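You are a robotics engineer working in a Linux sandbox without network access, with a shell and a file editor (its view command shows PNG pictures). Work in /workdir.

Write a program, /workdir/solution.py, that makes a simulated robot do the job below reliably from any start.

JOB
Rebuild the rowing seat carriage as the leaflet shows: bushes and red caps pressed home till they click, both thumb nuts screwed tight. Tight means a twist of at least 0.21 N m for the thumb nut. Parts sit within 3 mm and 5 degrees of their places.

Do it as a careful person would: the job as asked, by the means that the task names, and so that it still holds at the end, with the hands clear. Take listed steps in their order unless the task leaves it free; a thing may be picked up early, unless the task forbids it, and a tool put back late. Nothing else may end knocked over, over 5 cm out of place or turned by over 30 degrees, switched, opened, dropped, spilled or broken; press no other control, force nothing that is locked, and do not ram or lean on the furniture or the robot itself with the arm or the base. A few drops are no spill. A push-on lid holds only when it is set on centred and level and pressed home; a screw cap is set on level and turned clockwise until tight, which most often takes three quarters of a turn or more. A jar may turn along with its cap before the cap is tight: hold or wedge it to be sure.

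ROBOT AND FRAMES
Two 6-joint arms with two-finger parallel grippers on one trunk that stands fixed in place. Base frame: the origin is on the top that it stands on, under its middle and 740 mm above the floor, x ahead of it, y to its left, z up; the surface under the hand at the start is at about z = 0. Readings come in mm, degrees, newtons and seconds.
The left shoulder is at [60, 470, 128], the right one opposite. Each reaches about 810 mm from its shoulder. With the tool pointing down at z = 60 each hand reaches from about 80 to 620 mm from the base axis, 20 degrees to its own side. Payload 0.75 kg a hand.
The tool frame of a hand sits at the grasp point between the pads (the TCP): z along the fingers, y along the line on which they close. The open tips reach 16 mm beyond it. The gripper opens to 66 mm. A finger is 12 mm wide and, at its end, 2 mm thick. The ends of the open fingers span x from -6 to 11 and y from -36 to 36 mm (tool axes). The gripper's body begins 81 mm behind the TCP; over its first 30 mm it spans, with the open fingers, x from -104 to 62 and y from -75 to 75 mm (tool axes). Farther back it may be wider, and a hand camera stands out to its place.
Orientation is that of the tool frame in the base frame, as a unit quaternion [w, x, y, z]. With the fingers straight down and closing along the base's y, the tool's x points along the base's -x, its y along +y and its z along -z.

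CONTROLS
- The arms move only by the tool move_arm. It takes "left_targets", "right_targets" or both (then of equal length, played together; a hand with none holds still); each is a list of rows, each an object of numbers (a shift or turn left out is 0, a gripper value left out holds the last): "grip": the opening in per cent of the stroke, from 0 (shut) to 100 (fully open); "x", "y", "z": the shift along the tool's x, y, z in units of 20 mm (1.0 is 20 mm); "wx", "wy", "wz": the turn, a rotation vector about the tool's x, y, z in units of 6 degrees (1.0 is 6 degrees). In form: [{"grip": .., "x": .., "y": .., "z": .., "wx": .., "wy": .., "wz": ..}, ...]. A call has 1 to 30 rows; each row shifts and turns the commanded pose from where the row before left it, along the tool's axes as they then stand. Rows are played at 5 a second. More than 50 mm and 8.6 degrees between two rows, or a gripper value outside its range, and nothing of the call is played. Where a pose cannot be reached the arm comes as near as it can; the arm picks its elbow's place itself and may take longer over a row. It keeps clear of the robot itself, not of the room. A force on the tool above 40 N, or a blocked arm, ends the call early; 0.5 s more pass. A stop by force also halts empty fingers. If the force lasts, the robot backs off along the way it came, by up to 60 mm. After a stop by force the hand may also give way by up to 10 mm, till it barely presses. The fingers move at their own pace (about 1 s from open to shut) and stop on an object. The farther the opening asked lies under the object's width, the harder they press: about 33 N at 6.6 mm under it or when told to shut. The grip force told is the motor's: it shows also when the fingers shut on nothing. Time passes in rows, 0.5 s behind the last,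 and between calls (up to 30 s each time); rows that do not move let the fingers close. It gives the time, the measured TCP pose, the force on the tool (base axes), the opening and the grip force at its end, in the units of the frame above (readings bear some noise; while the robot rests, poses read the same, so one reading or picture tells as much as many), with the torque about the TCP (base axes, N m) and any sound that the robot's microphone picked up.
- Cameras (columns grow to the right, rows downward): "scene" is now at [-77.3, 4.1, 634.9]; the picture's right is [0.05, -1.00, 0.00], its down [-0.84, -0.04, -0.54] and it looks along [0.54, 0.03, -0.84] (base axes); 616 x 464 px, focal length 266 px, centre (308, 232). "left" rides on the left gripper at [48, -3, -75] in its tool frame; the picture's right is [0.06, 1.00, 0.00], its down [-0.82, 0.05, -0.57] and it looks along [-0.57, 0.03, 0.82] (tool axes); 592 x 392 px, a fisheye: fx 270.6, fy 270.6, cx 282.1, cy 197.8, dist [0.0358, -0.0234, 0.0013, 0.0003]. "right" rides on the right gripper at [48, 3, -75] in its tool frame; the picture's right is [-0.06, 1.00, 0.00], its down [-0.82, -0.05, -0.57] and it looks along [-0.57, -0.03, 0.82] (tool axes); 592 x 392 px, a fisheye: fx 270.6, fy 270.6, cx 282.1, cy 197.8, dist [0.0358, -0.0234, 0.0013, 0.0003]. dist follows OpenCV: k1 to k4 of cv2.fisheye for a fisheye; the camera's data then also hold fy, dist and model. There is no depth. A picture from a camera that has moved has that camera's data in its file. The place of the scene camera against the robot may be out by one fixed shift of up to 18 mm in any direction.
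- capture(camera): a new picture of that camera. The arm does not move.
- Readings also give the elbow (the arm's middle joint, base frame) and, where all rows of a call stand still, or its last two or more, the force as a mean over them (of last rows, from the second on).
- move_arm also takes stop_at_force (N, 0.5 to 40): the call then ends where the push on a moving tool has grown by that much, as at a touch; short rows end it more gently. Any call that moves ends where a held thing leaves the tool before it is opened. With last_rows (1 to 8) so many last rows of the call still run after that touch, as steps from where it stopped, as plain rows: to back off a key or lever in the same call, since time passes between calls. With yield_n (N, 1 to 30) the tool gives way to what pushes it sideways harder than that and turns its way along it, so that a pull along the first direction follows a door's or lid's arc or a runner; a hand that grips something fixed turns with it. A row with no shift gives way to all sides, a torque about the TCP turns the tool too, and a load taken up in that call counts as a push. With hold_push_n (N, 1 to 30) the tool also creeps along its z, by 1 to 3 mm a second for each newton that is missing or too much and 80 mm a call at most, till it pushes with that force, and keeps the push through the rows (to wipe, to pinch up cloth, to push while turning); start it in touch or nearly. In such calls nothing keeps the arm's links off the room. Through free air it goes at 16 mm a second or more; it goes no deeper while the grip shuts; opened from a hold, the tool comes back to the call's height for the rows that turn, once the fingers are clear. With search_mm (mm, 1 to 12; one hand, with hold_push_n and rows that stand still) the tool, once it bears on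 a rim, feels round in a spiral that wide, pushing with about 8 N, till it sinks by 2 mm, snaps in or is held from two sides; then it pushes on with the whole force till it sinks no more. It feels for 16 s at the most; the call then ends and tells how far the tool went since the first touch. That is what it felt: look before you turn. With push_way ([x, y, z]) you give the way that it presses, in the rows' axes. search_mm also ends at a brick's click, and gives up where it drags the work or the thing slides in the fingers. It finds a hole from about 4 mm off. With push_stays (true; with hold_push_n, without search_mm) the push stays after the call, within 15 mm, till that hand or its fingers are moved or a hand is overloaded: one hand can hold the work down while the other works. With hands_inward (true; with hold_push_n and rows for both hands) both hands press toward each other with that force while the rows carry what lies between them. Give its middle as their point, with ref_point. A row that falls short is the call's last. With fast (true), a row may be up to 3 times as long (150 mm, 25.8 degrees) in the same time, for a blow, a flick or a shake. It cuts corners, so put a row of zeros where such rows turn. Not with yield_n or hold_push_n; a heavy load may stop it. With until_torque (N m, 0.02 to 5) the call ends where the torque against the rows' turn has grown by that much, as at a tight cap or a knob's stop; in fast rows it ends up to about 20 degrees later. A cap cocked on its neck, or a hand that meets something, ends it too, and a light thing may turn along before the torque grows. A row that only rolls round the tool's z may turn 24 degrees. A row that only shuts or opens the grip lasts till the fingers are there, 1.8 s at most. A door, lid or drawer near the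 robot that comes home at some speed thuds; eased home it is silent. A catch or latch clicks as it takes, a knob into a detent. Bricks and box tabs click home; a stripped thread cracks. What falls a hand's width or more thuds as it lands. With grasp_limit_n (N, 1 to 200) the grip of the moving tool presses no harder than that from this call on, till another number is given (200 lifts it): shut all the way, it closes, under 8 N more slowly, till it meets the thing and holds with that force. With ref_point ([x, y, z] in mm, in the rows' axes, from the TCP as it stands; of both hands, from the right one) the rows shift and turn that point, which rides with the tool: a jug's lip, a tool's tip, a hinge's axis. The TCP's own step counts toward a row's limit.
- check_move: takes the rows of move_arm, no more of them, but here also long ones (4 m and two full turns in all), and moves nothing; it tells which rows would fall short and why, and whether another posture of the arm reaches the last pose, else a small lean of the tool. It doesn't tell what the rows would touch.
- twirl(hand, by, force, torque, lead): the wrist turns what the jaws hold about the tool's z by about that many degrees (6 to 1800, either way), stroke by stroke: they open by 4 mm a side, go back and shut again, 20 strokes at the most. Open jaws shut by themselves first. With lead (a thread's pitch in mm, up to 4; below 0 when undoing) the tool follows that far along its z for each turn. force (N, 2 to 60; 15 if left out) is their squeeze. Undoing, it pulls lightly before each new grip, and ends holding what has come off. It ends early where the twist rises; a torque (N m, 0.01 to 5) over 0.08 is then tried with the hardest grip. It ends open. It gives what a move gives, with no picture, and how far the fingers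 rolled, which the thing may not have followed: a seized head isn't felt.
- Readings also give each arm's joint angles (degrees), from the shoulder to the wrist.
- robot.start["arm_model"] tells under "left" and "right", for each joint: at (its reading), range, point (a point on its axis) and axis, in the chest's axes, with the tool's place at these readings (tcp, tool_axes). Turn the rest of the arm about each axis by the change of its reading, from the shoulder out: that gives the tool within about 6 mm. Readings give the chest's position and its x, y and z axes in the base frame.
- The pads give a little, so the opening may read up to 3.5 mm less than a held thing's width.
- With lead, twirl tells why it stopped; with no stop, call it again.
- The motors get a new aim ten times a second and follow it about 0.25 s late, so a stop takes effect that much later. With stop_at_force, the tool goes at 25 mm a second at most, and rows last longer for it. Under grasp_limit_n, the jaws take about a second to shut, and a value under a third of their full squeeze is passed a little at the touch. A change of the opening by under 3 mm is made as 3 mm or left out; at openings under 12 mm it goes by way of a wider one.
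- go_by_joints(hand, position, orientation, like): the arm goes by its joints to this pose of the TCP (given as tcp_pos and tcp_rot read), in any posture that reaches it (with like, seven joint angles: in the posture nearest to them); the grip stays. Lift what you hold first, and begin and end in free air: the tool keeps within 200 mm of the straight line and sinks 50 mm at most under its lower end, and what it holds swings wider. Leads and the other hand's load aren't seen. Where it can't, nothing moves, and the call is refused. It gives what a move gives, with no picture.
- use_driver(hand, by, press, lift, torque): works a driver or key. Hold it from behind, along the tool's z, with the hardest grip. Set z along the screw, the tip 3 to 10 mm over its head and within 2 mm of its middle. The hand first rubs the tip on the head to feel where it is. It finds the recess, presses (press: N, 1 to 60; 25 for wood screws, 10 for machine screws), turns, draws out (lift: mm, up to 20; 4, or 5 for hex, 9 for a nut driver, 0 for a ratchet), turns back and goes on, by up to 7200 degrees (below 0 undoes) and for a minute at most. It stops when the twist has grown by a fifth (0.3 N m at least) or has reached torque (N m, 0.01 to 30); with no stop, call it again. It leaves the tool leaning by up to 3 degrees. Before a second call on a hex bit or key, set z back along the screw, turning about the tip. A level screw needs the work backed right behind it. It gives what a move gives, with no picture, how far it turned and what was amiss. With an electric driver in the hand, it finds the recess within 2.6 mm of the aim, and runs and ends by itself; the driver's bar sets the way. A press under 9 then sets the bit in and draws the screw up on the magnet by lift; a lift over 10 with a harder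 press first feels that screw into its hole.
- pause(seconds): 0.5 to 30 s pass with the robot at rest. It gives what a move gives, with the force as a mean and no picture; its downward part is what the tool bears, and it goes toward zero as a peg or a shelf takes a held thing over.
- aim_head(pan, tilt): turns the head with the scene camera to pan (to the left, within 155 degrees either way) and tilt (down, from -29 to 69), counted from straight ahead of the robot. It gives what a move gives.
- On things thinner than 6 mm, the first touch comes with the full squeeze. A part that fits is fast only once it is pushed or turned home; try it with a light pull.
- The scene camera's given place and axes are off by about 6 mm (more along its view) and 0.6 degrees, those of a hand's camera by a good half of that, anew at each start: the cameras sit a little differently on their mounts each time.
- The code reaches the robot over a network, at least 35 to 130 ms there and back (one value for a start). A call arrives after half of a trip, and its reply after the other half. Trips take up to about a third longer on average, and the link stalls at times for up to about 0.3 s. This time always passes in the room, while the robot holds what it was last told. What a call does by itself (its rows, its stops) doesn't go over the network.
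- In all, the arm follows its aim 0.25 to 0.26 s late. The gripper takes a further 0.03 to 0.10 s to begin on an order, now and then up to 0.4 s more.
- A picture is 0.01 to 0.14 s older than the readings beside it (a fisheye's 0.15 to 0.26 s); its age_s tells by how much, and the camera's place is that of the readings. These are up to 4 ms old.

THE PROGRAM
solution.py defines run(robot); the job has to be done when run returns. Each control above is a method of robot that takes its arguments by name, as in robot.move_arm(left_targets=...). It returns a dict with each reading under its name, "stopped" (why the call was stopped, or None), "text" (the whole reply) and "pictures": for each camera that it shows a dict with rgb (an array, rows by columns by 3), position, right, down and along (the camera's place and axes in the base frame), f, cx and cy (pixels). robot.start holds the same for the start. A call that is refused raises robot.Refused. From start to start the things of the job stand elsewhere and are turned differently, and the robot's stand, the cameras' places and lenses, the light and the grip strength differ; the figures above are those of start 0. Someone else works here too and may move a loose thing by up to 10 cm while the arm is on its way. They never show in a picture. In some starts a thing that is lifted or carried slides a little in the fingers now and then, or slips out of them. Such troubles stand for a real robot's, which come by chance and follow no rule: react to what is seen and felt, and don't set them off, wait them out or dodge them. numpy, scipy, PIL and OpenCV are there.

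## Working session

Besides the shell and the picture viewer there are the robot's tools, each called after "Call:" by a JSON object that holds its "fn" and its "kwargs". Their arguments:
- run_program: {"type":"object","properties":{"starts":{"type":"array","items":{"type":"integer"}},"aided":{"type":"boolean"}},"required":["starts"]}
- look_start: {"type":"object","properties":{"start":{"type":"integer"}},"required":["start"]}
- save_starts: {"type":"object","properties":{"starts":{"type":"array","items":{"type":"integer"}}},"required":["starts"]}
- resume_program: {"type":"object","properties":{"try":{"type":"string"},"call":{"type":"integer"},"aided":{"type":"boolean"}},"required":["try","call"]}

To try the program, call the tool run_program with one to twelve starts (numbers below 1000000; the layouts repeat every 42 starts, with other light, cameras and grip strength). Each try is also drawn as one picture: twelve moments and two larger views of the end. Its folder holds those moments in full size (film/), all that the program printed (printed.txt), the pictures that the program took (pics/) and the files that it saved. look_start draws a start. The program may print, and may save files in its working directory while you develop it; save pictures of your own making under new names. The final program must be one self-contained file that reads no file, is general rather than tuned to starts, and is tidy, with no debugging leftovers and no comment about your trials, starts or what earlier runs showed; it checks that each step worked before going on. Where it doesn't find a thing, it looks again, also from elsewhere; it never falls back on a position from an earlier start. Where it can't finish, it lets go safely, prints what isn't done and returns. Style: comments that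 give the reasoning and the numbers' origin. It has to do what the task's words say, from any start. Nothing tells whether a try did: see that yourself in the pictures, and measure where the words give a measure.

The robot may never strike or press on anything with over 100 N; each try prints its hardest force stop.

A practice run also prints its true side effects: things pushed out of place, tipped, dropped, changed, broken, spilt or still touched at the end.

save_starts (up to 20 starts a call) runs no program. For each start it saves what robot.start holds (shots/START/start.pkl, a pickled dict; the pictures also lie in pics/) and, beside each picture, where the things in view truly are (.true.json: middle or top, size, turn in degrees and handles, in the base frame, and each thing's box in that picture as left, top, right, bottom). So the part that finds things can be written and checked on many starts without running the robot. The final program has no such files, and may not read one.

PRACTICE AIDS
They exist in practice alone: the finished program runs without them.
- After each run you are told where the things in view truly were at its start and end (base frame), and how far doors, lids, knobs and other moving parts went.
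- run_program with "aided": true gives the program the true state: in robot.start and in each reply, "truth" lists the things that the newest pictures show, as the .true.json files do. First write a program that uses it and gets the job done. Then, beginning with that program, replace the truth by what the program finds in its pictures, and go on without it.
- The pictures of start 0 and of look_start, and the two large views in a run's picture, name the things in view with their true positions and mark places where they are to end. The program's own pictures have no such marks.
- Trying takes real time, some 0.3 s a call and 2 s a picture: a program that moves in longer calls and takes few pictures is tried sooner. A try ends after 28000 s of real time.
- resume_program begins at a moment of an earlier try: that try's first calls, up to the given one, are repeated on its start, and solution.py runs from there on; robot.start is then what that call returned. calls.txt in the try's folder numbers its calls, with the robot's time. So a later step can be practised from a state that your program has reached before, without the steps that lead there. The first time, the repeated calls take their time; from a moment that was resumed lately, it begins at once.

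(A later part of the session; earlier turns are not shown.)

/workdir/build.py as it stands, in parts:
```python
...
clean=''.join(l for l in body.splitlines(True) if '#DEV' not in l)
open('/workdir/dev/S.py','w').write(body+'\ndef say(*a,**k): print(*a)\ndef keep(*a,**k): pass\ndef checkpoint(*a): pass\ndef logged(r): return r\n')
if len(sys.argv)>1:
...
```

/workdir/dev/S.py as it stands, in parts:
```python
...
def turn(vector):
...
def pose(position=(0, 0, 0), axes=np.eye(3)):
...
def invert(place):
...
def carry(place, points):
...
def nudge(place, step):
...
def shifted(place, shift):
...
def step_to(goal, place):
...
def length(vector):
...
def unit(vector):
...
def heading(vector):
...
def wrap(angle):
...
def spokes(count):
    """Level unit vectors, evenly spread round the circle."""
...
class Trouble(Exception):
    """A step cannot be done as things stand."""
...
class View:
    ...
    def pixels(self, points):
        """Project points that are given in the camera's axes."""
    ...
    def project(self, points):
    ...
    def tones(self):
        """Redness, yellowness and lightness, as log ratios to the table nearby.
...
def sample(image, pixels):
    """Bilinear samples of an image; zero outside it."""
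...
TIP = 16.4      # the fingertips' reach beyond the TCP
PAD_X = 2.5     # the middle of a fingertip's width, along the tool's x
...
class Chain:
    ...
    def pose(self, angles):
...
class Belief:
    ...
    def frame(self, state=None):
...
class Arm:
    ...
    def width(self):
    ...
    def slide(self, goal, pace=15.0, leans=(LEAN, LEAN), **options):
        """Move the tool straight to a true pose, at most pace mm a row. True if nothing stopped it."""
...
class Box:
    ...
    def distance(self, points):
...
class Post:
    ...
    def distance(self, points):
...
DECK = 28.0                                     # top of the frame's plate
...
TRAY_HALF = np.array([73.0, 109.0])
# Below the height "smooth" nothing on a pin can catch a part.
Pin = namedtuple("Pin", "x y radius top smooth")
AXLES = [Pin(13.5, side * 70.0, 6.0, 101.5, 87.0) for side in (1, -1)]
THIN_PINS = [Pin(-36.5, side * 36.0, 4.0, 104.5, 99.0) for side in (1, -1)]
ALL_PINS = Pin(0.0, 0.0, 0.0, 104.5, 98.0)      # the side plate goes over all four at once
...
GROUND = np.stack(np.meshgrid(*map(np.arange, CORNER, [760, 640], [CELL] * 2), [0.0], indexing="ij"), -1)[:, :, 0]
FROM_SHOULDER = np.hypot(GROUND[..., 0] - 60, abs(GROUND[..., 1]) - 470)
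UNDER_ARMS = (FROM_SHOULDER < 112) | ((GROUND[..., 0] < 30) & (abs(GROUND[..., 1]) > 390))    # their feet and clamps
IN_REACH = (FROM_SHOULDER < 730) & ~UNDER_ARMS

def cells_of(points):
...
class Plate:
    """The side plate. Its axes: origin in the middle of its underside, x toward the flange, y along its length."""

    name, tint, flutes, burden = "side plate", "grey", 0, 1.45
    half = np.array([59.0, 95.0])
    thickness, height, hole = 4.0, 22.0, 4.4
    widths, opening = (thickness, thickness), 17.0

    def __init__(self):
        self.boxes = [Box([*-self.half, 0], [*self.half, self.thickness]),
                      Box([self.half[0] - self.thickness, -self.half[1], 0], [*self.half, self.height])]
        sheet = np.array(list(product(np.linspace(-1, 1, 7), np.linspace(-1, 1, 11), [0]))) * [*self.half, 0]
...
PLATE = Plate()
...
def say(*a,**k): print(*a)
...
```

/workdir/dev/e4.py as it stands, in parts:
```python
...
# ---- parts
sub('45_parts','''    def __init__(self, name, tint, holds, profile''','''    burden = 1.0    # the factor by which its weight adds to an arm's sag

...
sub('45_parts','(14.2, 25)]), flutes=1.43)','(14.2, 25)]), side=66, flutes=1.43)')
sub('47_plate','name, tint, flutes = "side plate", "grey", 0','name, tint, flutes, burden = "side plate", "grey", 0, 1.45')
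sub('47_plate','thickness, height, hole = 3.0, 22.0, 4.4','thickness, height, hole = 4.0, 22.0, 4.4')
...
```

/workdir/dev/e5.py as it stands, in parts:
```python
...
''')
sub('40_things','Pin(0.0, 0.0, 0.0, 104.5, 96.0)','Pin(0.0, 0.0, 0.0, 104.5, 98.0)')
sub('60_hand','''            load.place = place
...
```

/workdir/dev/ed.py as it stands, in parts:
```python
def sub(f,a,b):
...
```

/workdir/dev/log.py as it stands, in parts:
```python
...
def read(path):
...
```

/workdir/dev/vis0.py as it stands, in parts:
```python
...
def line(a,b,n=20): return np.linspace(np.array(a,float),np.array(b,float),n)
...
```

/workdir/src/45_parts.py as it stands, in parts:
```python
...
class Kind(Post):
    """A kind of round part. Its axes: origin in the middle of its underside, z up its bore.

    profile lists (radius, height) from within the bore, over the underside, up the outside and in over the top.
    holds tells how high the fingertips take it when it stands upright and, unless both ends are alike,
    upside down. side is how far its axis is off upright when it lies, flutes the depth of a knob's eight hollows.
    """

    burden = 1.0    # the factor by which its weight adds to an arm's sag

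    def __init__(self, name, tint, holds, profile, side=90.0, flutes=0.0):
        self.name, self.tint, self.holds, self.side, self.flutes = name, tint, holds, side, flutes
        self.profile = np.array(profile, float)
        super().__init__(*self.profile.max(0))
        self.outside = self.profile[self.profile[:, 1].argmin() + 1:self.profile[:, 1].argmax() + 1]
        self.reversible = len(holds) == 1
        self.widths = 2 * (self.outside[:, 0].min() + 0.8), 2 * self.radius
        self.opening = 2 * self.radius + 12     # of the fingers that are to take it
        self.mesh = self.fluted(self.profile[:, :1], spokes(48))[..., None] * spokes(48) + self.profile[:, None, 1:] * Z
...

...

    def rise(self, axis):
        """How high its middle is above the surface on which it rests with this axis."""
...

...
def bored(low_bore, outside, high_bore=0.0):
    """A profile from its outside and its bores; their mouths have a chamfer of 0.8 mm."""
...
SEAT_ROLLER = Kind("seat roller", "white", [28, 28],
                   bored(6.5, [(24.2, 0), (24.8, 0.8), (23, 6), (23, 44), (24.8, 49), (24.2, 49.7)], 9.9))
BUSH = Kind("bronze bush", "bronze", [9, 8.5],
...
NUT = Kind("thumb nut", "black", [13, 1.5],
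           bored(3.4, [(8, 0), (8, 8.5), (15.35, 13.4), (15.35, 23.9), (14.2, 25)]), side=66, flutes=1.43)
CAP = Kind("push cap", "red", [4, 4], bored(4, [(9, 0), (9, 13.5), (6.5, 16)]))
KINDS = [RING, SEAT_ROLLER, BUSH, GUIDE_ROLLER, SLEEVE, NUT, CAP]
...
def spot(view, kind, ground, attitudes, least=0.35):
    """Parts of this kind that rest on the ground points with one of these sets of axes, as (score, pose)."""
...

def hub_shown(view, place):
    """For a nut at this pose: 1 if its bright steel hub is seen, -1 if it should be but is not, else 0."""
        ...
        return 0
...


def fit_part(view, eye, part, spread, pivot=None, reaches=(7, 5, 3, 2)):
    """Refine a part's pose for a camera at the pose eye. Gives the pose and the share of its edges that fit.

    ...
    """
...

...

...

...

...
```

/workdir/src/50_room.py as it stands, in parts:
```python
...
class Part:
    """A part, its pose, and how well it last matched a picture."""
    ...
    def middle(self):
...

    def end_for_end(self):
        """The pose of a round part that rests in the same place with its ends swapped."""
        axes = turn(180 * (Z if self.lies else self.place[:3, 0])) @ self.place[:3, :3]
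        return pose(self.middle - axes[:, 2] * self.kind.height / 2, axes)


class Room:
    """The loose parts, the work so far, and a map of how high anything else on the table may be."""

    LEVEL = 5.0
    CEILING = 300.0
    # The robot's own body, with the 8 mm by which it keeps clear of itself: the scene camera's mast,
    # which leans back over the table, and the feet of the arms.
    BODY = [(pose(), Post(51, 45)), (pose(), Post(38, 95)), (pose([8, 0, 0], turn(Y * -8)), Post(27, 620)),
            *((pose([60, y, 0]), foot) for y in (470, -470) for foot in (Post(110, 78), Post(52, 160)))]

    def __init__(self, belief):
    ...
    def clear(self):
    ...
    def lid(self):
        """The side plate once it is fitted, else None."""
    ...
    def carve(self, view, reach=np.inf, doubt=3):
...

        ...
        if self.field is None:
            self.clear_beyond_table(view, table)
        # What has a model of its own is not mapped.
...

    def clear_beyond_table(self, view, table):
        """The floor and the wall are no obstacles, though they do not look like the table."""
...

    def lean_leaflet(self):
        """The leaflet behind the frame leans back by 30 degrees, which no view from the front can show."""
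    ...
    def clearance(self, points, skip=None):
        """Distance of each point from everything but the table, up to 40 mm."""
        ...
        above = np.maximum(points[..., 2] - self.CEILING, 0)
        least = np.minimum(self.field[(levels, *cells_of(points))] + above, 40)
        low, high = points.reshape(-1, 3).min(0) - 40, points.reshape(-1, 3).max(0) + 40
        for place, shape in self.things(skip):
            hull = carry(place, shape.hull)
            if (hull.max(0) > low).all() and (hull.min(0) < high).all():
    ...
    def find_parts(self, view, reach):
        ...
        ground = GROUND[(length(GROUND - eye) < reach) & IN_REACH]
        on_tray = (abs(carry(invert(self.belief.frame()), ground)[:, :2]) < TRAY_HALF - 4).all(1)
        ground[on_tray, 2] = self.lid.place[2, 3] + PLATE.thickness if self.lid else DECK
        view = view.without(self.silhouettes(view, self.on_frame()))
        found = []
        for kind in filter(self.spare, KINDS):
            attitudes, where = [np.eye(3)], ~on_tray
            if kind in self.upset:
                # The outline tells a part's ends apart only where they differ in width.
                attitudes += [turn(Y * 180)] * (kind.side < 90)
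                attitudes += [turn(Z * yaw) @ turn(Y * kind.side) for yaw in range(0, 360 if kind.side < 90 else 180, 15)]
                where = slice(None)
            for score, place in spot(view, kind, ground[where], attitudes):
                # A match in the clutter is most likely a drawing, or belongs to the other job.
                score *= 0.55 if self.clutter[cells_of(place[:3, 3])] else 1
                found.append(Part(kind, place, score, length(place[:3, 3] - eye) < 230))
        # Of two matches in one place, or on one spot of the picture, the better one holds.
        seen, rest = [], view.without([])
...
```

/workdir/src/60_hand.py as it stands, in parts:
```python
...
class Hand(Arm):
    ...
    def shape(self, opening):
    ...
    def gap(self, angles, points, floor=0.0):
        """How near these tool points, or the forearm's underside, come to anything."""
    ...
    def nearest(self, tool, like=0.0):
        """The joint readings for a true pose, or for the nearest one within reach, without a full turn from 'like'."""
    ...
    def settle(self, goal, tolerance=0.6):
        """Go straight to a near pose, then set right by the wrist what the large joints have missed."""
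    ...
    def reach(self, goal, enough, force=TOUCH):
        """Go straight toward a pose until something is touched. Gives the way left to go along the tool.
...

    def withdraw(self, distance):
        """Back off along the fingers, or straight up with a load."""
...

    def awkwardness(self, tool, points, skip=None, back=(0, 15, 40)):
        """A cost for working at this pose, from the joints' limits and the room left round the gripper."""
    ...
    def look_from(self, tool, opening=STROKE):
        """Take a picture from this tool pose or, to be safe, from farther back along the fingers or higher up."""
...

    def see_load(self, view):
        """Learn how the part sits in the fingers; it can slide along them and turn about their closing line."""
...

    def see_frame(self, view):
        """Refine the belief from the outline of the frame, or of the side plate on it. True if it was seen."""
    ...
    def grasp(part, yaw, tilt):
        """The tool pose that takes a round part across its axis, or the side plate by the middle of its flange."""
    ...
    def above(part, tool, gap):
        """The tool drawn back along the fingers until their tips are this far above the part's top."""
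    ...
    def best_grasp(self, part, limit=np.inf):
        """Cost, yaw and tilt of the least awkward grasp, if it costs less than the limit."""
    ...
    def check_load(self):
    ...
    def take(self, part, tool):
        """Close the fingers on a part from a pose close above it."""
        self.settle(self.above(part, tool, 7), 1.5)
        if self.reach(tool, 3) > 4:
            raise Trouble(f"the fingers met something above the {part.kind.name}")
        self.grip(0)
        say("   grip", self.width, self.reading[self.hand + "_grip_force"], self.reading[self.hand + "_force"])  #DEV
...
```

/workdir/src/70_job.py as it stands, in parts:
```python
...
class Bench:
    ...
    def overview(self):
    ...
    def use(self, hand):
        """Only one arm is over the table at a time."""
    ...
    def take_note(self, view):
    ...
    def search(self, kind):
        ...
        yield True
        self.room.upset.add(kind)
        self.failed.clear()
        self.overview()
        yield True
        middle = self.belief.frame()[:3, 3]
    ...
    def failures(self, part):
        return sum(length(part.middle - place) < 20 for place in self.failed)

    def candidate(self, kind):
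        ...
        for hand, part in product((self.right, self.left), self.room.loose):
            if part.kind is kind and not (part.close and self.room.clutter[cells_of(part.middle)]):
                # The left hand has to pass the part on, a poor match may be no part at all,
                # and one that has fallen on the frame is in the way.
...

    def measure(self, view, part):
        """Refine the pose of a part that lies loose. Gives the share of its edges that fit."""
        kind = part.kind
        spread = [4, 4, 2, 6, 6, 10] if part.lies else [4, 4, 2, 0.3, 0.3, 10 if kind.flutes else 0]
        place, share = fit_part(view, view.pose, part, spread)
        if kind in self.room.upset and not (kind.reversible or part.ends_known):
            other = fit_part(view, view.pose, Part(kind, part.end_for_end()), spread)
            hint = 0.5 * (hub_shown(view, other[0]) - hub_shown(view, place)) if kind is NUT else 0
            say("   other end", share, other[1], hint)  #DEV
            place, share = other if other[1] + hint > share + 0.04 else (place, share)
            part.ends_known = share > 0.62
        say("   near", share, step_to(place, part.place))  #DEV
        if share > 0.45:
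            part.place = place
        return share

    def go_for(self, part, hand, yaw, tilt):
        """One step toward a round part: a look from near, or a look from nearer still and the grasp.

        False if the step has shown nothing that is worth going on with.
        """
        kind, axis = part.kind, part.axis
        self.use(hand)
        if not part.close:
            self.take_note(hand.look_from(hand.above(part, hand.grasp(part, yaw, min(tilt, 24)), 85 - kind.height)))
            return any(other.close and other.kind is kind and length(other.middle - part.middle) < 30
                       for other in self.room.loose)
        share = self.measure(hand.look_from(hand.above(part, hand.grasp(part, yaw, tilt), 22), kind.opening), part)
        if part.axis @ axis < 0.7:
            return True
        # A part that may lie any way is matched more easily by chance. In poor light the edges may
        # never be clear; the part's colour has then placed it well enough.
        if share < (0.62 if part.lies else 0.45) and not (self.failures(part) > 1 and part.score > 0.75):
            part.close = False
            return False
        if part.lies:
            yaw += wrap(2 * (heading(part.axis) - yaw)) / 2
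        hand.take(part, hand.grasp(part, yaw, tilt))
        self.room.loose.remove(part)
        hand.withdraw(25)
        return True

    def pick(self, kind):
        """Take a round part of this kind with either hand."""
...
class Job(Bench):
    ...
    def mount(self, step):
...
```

View /workdir/tmp/a.png

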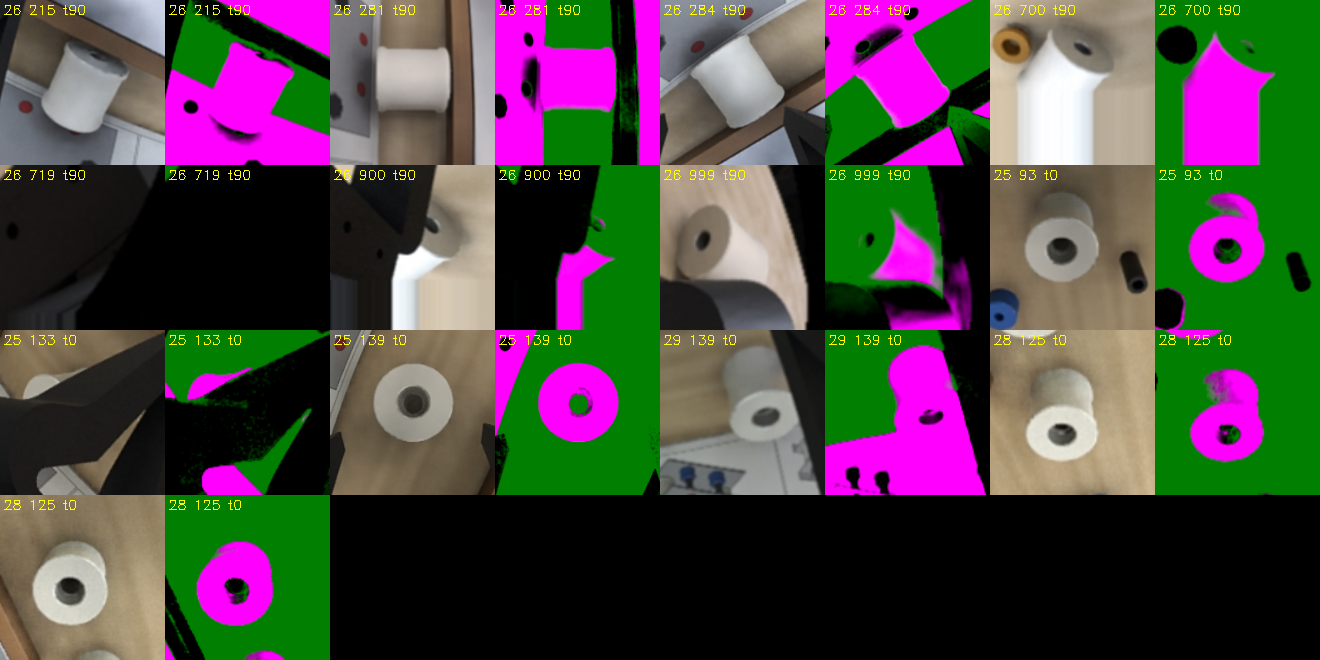

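```bash
cd /workdir/dev; cat ed.py; cp -r ../src ../src_run023; cat > /tmp/e1.py <<'E'
import sys; sys.path.insert(0,'/workdir/dev')
from ed import *
# ---- things
sub('40_things','''AXLES = [Pin(13.5, side * 70.0, 6.0, 101.5, 87.0) for side in (1, -1)]
THIN_PINS = [Pin(-36.5, side * 36.0, 4.0, 104.5, 99.0) for side in (1, -1)]''','''AXLES = [Pin(13.5, side * 70.0, 6.0, 101.5, 74.0) for side in (1, -1)]
THIN_PINS = [Pin(-36.5, side * 36.0, 4.0, 104.5, 86.0) for side in (1, -1)]''')
sub('40_things','''# Below the height "smooth" nothing on a pin can catch a part.''','''# A part whose underside is below "smooth" is 13 mm past its pin's last shoulder, and can no longer cock on it.''')
sub('40_things','''IN_REACH = (FROM_SHOULDER < 730) & ~UNDER_ARMS''','''IN_REACH = (FROM_SHOULDER < 730) & (abs(GROUND[..., 1]) < 560) & ~UNDER_ARMS''')
# ---- parts
sub('45_parts','''    upside down. side is how far its axis is off upright when it lies, flutes the depth of a knob's eight hollows.
    """
''','''    upside down. side is how far its axis is off upright when it lies, flutes the depth of a knob's eight hollows.
    mark tells its ends apart: two radii, and the log ratio of their lightness on its top and on its underside.
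    """
''')
sub('45_parts','''side=90.0, flutes=0.0):
        self.name, self.tint, self.holds, self.side, self.flutes = name, tint, holds, side, flutes
''','''side=90.0, flutes=0.0, mark=None):
        self.name, self.tint, self.holds, self.side, self.flutes, self.mark = name, tint, holds, side, flutes, mark
''')
sub('45_parts','''    def rise(self, axis):''','''    def attitudes(self, spacing):
        """The axes with which it can rest on the table: upright, upside down, and lying at headings this far apart."""
        lying = [turn(Z * yaw) @ turn(Y * self.side) for yaw in range(0, 180 if self.reversible else 360, spacing)]
        return [np.eye(3)] + [turn(Y * 180)] * (not self.reversible) + lying

    def rise(self, axis):''')
sub('45_parts','''(24.8, 49), (24.2, 49.7)], 9.9))''','''(24.8, 49), (24.2, 49.7)], 9.9),
                   mark=(8.3, 14, -0.5, 0.1))''')
sub('45_parts','''(14.2, 25)]), side=66, flutes=1.43)
CAP = Kind("push cap", "red", [4, 4], bored(4, [(9, 0), (9, 13.5), (6.5, 16)]))''','''(14.2, 25)]), side=66, flutes=1.43,
           mark=(5.7, 11.5, 0, 0.66))
CAP = Kind("push cap", "red", [4, 4], bored(4, [(9, 0), (9, 13.5), (6.5, 16)]), mark=(2, 5.8, 0, -0.7))''')
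s=open('/workdir/src/45_parts.py').read()
a,b=s.index('def hub_shown'),s.index('def fit_part')
s=s[:a]+'''def wrong_end(view, eye, kind, place):
    """Whether the end that a camera at the pose eye sees is not the one that the part's pose says it is.

    A seat roller shows its dark counterbore on top; underneath, a nut shows its steel hub and a cap its hole.
    """
    sight = unit(carry(invert(place), eye[:3, 3]) - Z * kind.height / 2)[2]
    if kind.mark is None or abs(sight) < 0.6:
        return False
    *radii, top, underside = kind.mark
    rings = (carry(invert(eye) @ place, radius * spokes(16) + (sight > 0) * kind.height * Z) for radius in radii)
    inner, outer = (np.median(sample(view.tones[..., 2], view.pixels(ring))) for ring in rings)
    return (abs(inner - outer - top) < abs(inner - outer - underside)) != (sight > 0)


'''+s[b:]
open('/workdir/src/45_parts.py','w').write(s)
sub('47_plate','''    name, tint, flutes, burden = "side plate", "grey", 0, 1.45''','''    name, tint, flutes, mark, burden = "side plate", "grey", 0, None, 1.45''')
# ---- room
s=open('/workdir/src/50_room.py').read()
a,b=s.index('    def clear_beyond_table'),s.index('    def lean_leaflet')
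s=s[:a]+'''    def find_edges_of_table(self, view, table):
        """The table stands square to the robot, against a wall, and runs on to the left. The floor is no obstacle."""
        wood = cv2.morphologyEx((sample(table, view.project(GROUND)) > 0).astype(np.uint8), cv2.MORPH_OPEN, np.ones((7, 7)))
        x, y = (np.ma.array(GROUND[..., axis], mask=wood == 0) for axis in (0, 1))
        # The arms and the leaflets hide up to two thirds of an edge.
        near, self.wall, right = (np.percentile(ends.compressed(), share)
                                  for ends, share in ((x.min(0), 20), (x.max(0), 85), (y.min(1), 20)))
        self.top = (x.data > near + 20) & (x.data < self.wall - 20) & (y.data > right + 20)
        self.heights[~self.top] = 0

'''+s[b:]
open('/workdir/src/50_room.py','w').write(s)
sub('50_room','self.clear_beyond_table(view, table)','self.find_edges_of_table(view, table)')
sub('50_room','''        least = np.minimum(self.field[(levels, *cells_of(points))] + above, 40)
''','''        least = np.minimum(self.field[(levels, *cells_of(points))] + above, 40)
        # What lies to the left of the map is unknown, and is treated like the wall.
        least = np.minimum(least, ([self.wall, GROUND[0, -1, 1]] - points[..., :2]).min(-1))
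''')
sub('50_room','''        on_tray = (abs(carry(invert(self.belief.frame()), ground)[:, :2]) < TRAY_HALF - 4).all(1)
        ground[on_tray, 2] = self.lid.place[2, 3] + PLATE.thickness if self.lid else DECK
''','''        offset = abs(carry(invert(self.belief.frame()), ground)[:, :2])
        on_tray = (offset < TRAY_HALF - 2).all(1)
        ground[on_tray, 2] = DECK
        if self.lid:
            ground[(offset < PLATE.half).all(1), 2] = self.lid.place[2, 3] + PLATE.thickness
''')
sub('50_room','''            attitudes, where = [np.eye(3)], ~on_tray
            if kind in self.upset:
                # The outline tells a part's ends apart only where they differ in width.
                attitudes += [turn(Y * 180)] * (kind.side < 90)
                attitudes += [turn(Z * yaw) @ turn(Y * kind.side) for yaw in range(0, 360 if kind.side < 90 else 180, 15)]
                where = slice(None)
            for score, place in spot(view, kind, ground[where], attitudes):
                # A match in the clutter is most likely a drawing, or belongs to the other job.
                score *= 0.55 if self.clutter[cells_of(place[:3, 3])] else 1
                found.append(Part(kind, place, score, length(place[:3, 3] - eye) < 230))
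''','''            attitudes, where = (kind.attitudes(15), ground) if kind in self.upset else ([np.eye(3)], ground[~on_tray])
            for score, place in spot(view, kind, where, attitudes):
                # A match in the clutter is most likely a drawing or belongs to the other job; a white one
                # on the frame is most likely its glare.
                glare = kind is SEAT_ROLLER and Part(kind, place).middle[2] > DECK
                score *= 0.55 if glare or self.clutter[cells_of(place[:3, 3])] else 1
                found.append(Part(kind, place, score, length(place[:3, 3] - eye) < 230))
''')
s=open('/workdir/src/50_room.py').read()
a,b=s.index('    def end_for_end'),s.index('class Room')
s=s[:a]+'''    def end_for_end(self):
        """The pose of a round part that rests in the same place with its ends swapped."""
        return self.turned(180 * (Z if self.lies else self.place[:3, 0]))

    def turned(self, vector):
        """The part's pose after a turn about its middle."""
        axes = turn(vector) @ self.place[:3, :3]
        return pose(self.middle - axes[:, 2] * self.kind.height / 2, axes)

    def resting(self, axes, eye):
        """The pose in which a round part would rest with these axes, and be seen from the eye where it is seen now."""
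        sight, up = self.middle - eye, self.kind.rise(axes[:, 2]) - self.kind.rise(self.axis)
        return pose(self.middle + sight * up / sight[2] - axes[:, 2] * self.kind.height / 2, axes)


'''+s[b:]
open('/workdir/src/50_room.py','w').write(s)
# ---- hand
s=open('/workdir/src/60_hand.py').read()
a,b=s.index('    def see_load'),s.index('    def see_frame')
s=s[:a]+'''    def fit_load(self, view):
        """The held part's pose in the fingers, and the share of its edges that fit.

        It can slide along the fingers and turn about their closing line.
        """
        load, pivot = self.load, pose([PAD_X, 0, TIP - 5])
        # The plate's weight also twists it in the pads, and a knob turns until two of its ribs lie on each.
        spread = np.array([1.5, 0.3, 1.5, 3 if load.kind is PLATE else 0.5, 1.3, 6 if load.kind.flutes else 0.4])
        held = invert(pivot) @ self.as_taken
        squared = Part(load.kind, nudge(pivot, step_to(load.place @ invert(held), pivot) * (spread > 1)) @ held)
        place, share = fit_part(view, self.mount(), squared, spread, pivot[:3, 3])
        # A larger slide is believed only if it fits clearly better and leaves the part between the fingertips.
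        for scale, reaches in (([2, 1, 2, 1.5, 4, 1], (7, 5, 3, 2)), ([3.5, 1, 3.5, 3, 12, 1], (20, 12, 5, 3, 2))):
            if share < 0.78:
                wider = fit_part(view, self.mount(), squared, spread * scale, pivot[:3, 3], reaches)
                if wider[1] > share + 0.12 and load.kind.distance(carry(invert(wider[0]), [PAD_X, 0, TIP - 2])) < 2:
                    place, share = wider
        return place, share

    def see_load(self, view):
        """Learn how the part sits in the fingers and, if it may have fallen before, which way up it is."""
        self.check_load()
        load = self.load
        place, share = self.fit_load(view)
        if load.kind in self.room.upset and share > 0.45 and wrong_end(view, self.mount(), load.kind, place):
            say("   wrong end in the fingers", share)  #DEV
            load.place = self.as_taken = Part(load.kind, self.as_taken).turned(180 * Y)
            place, share = self.fit_load(view)
        say("   load", load.kind.name, share, place[:3, 3], place[:3, 2] * 57.3, self.width)  #DEV
        if share > 0.45:
            load.place, load.close = place, True
        elif load.kind is PLATE and not load.close:
            raise Trouble("the side plate is not seen in the fingers")

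'''+s[b:]
a,b=s.index('    def withdraw'),s.index('    def awkwardness')
s=s[:a]+'''    def withdraw(self, distance, way=None):
        """Back off along the fingers or, with a load, straight up."""
        tool = self.tool()
        if way is None:
            way = -tool[:3, 2] if self.load is None else Z
        if not self.slide(self.tool(self.nearest(shifted(tool, distance * way), self.angles))):
            raise Trouble(self.reading["stopped"])

    def get_clear(self):
        """Back off until there is room all round. Where the robot bars the usual way, go by the roomiest one."""
        for _ in range(4):
            points = self.shape(self.width)
            if self.gap(self.angles, points) < self.MARGIN:
                try:
                    self.withdraw(30)
                except Trouble:
                    self.withdraw(30, max(unit(spokes(8) + Z), key=lambda way: self.room.clearance(
                        carry(shifted(self.tool(), 15 * way), points)).min()))

'''+s[b:]
open('/workdir/src/60_hand.py','w').write(s)
sub('60_hand','''        if self.reach(tool, 3) > 4:
            raise Trouble(f"the fingers met something above the {part.kind.name}")
''','''        short = self.reach(tool, 3)
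        if short < -3:
            self.settle(tool, 1.5)
        # Fingers that have come down on something beside the part may still be low enough to take it.
        above_tips = carry(part.place, part.kind.hull)[:, 2].max() - carry(self.tool(), TIP * Z)[2]
        if short > (9 if above_tips > 7 and part.kind is not PLATE else 4):
            raise Trouble(f"the fingers met something above the {part.kind.name}")
''')
# ---- job
sub('70_job','''        self.room.upset.add(kind)
        self.failed.clear()
        self.overview()
''','''        self.room.upset.add(kind)
        self.overview()
''')
sub('70_job','''        return sum(length(part.middle - place) < 20 for place in self.failed)''','''        return sum(length(part.middle - place) < 12 + part.kind.radius for place in self.failed)''')
sub('70_job','''            if part.kind is kind and not (part.close and self.room.clutter[cells_of(part.middle)]):
''','''            cell = cells_of(part.middle)
            if part.kind is kind and (part.sure or self.room.top[cell]) and not (part.close and self.room.clutter[cell]):
''')
s=open('/workdir/src/70_job.py').read()
a,b=s.index('    def measure'),s.index('    def pick(')
s=s[:a]+'''    def measure(self, view, part):
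        """Refine the pose of a part that lies loose. Gives the share of its edges that fit."""
        kind, upset = part.kind, part.kind in self.room.upset

        def fitted(place):
            start = Part(kind, place)
            spread = [4, 4, 2, 6, 6, 12] if start.lies else [4, 4, 2, 0.3, 0.3, 10 if kind.flutes else 0]
            place, share = fit_part(view, view.pose, start, spread)
            return share * (0.5 if upset and wrong_end(view, view.pose, kind, place) else 1), place

        # A part that may have fallen is tried the other way round, and then in every attitude.
        others = [[part.end_for_end()] * (not (kind.reversible or part.ends_known)),
                  [part.resting(axes, view.pose[:3, 3]) for axes in kind.attitudes(30)]]
        share, place = fitted(part.place)
        for starts, enough, better in zip(others * upset, (1, 0.72), (0.04, 0.12)):
            if starts and share < enough:
                other = max(map(fitted, starts), key=lambda fit: fit[0])
                say("   other", share, other[0], other[1][:3, 2])  #DEV
                share, place = other if other[0] > share + better else (share, place)
        say("   near", share, step_to(place, part.place))  #DEV
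        if share > 0.45:
            part.place, part.ends_known = place, share > 0.62
        return share

    def go_for(self, part, hand, yaw, tilt):
        """One step toward a round part: a look from near, or a look from nearer still and the grasp.

        False if the step has shown nothing that is worth going on with.
        """
        kind = part.kind
        self.use(hand)
        if not part.close:
            self.take_note(hand.look_from(hand.above(part, hand.grasp(part, yaw, min(tilt, 24)), 85 - kind.height)))
            return any(other.close and other.kind is kind and length(other.middle - part.middle) < 30
                       for other in self.room.loose)
        share = self.measure(hand.look_from(hand.above(part, hand.grasp(part, yaw, tilt), 22), kind.opening), part)
        # A part that may lie any way is matched more easily by chance. In poor light the edges may
        # never be clear; the part's colour has then placed it well enough.
        if share < (0.6 if part.lies else 0.45) and not (self.failures(part) > 1 and part.score > 0.75):
            part.close = False
            return False
        _, *grasp = hand.best_grasp(part)
        if grasp[0] is None:
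            return False
        tool = hand.grasp(part, *grasp)
        # The arm's errors change with its posture, so a grasp from elsewhere needs a look of its own.
        if length(step_to(tool, hand.tool())[3:]) > 50:
            return hand.gap(hand.angles, hand.shape(hand.width)) > 0 and self.failures(part) > 1 or None
        hand.take(part, tool)
        self.room.loose.remove(part)
        hand.withdraw(25)
        return True

'''+s[b:]
open('/workdir/src/70_job.py','w').write(s)
sub('70_job','''        if length(step_to(tool, hand.tool())[3:]) > 50:
            return hand.gap(hand.angles, hand.shape(hand.width)) > 0 and self.failures(part) > 1 or None
        hand.take(part, tool)
''','''        if length(step_to(tool, hand.tool())[3:]) > 50:
            self.measure(hand.look_from(hand.above(part, tool, 22), kind.opening), part)
            if part.axis @ axis < 0.9:
                return False
            tool = hand.grasp(part, grasp[0] + part.lies * wrap(heading(part.axis) - heading(axis)), grasp[1])
        hand.take(part, tool)
''')
sub('70_job','''        tool = hand.grasp(part, *grasp)
        # The arm's errors''','''        tool, axis = hand.grasp(part, *grasp), part.axis
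        # The arm's errors''')
E
python3 /tmp/e1.py
```

```text
def sub(f,a,b):
    f='/workdir/src/'+f.removesuffix('.py')+'.py' if '/' not in f else f
    s=open(f).read(); assert s.count(a)==1,(f,a,s.count(a)); open(f,'w').write(s.replace(a,b))
def between(f,a,b,new):
    f='/workdir/src/'+f.removesuffix('.py')+'.py' if '/' not in f else f
    s=open(f).read(); i=s.index(a); j=s.index(b,i) if b else len(s); open(f,'w').write(s[:i]+new+s[j:])
```

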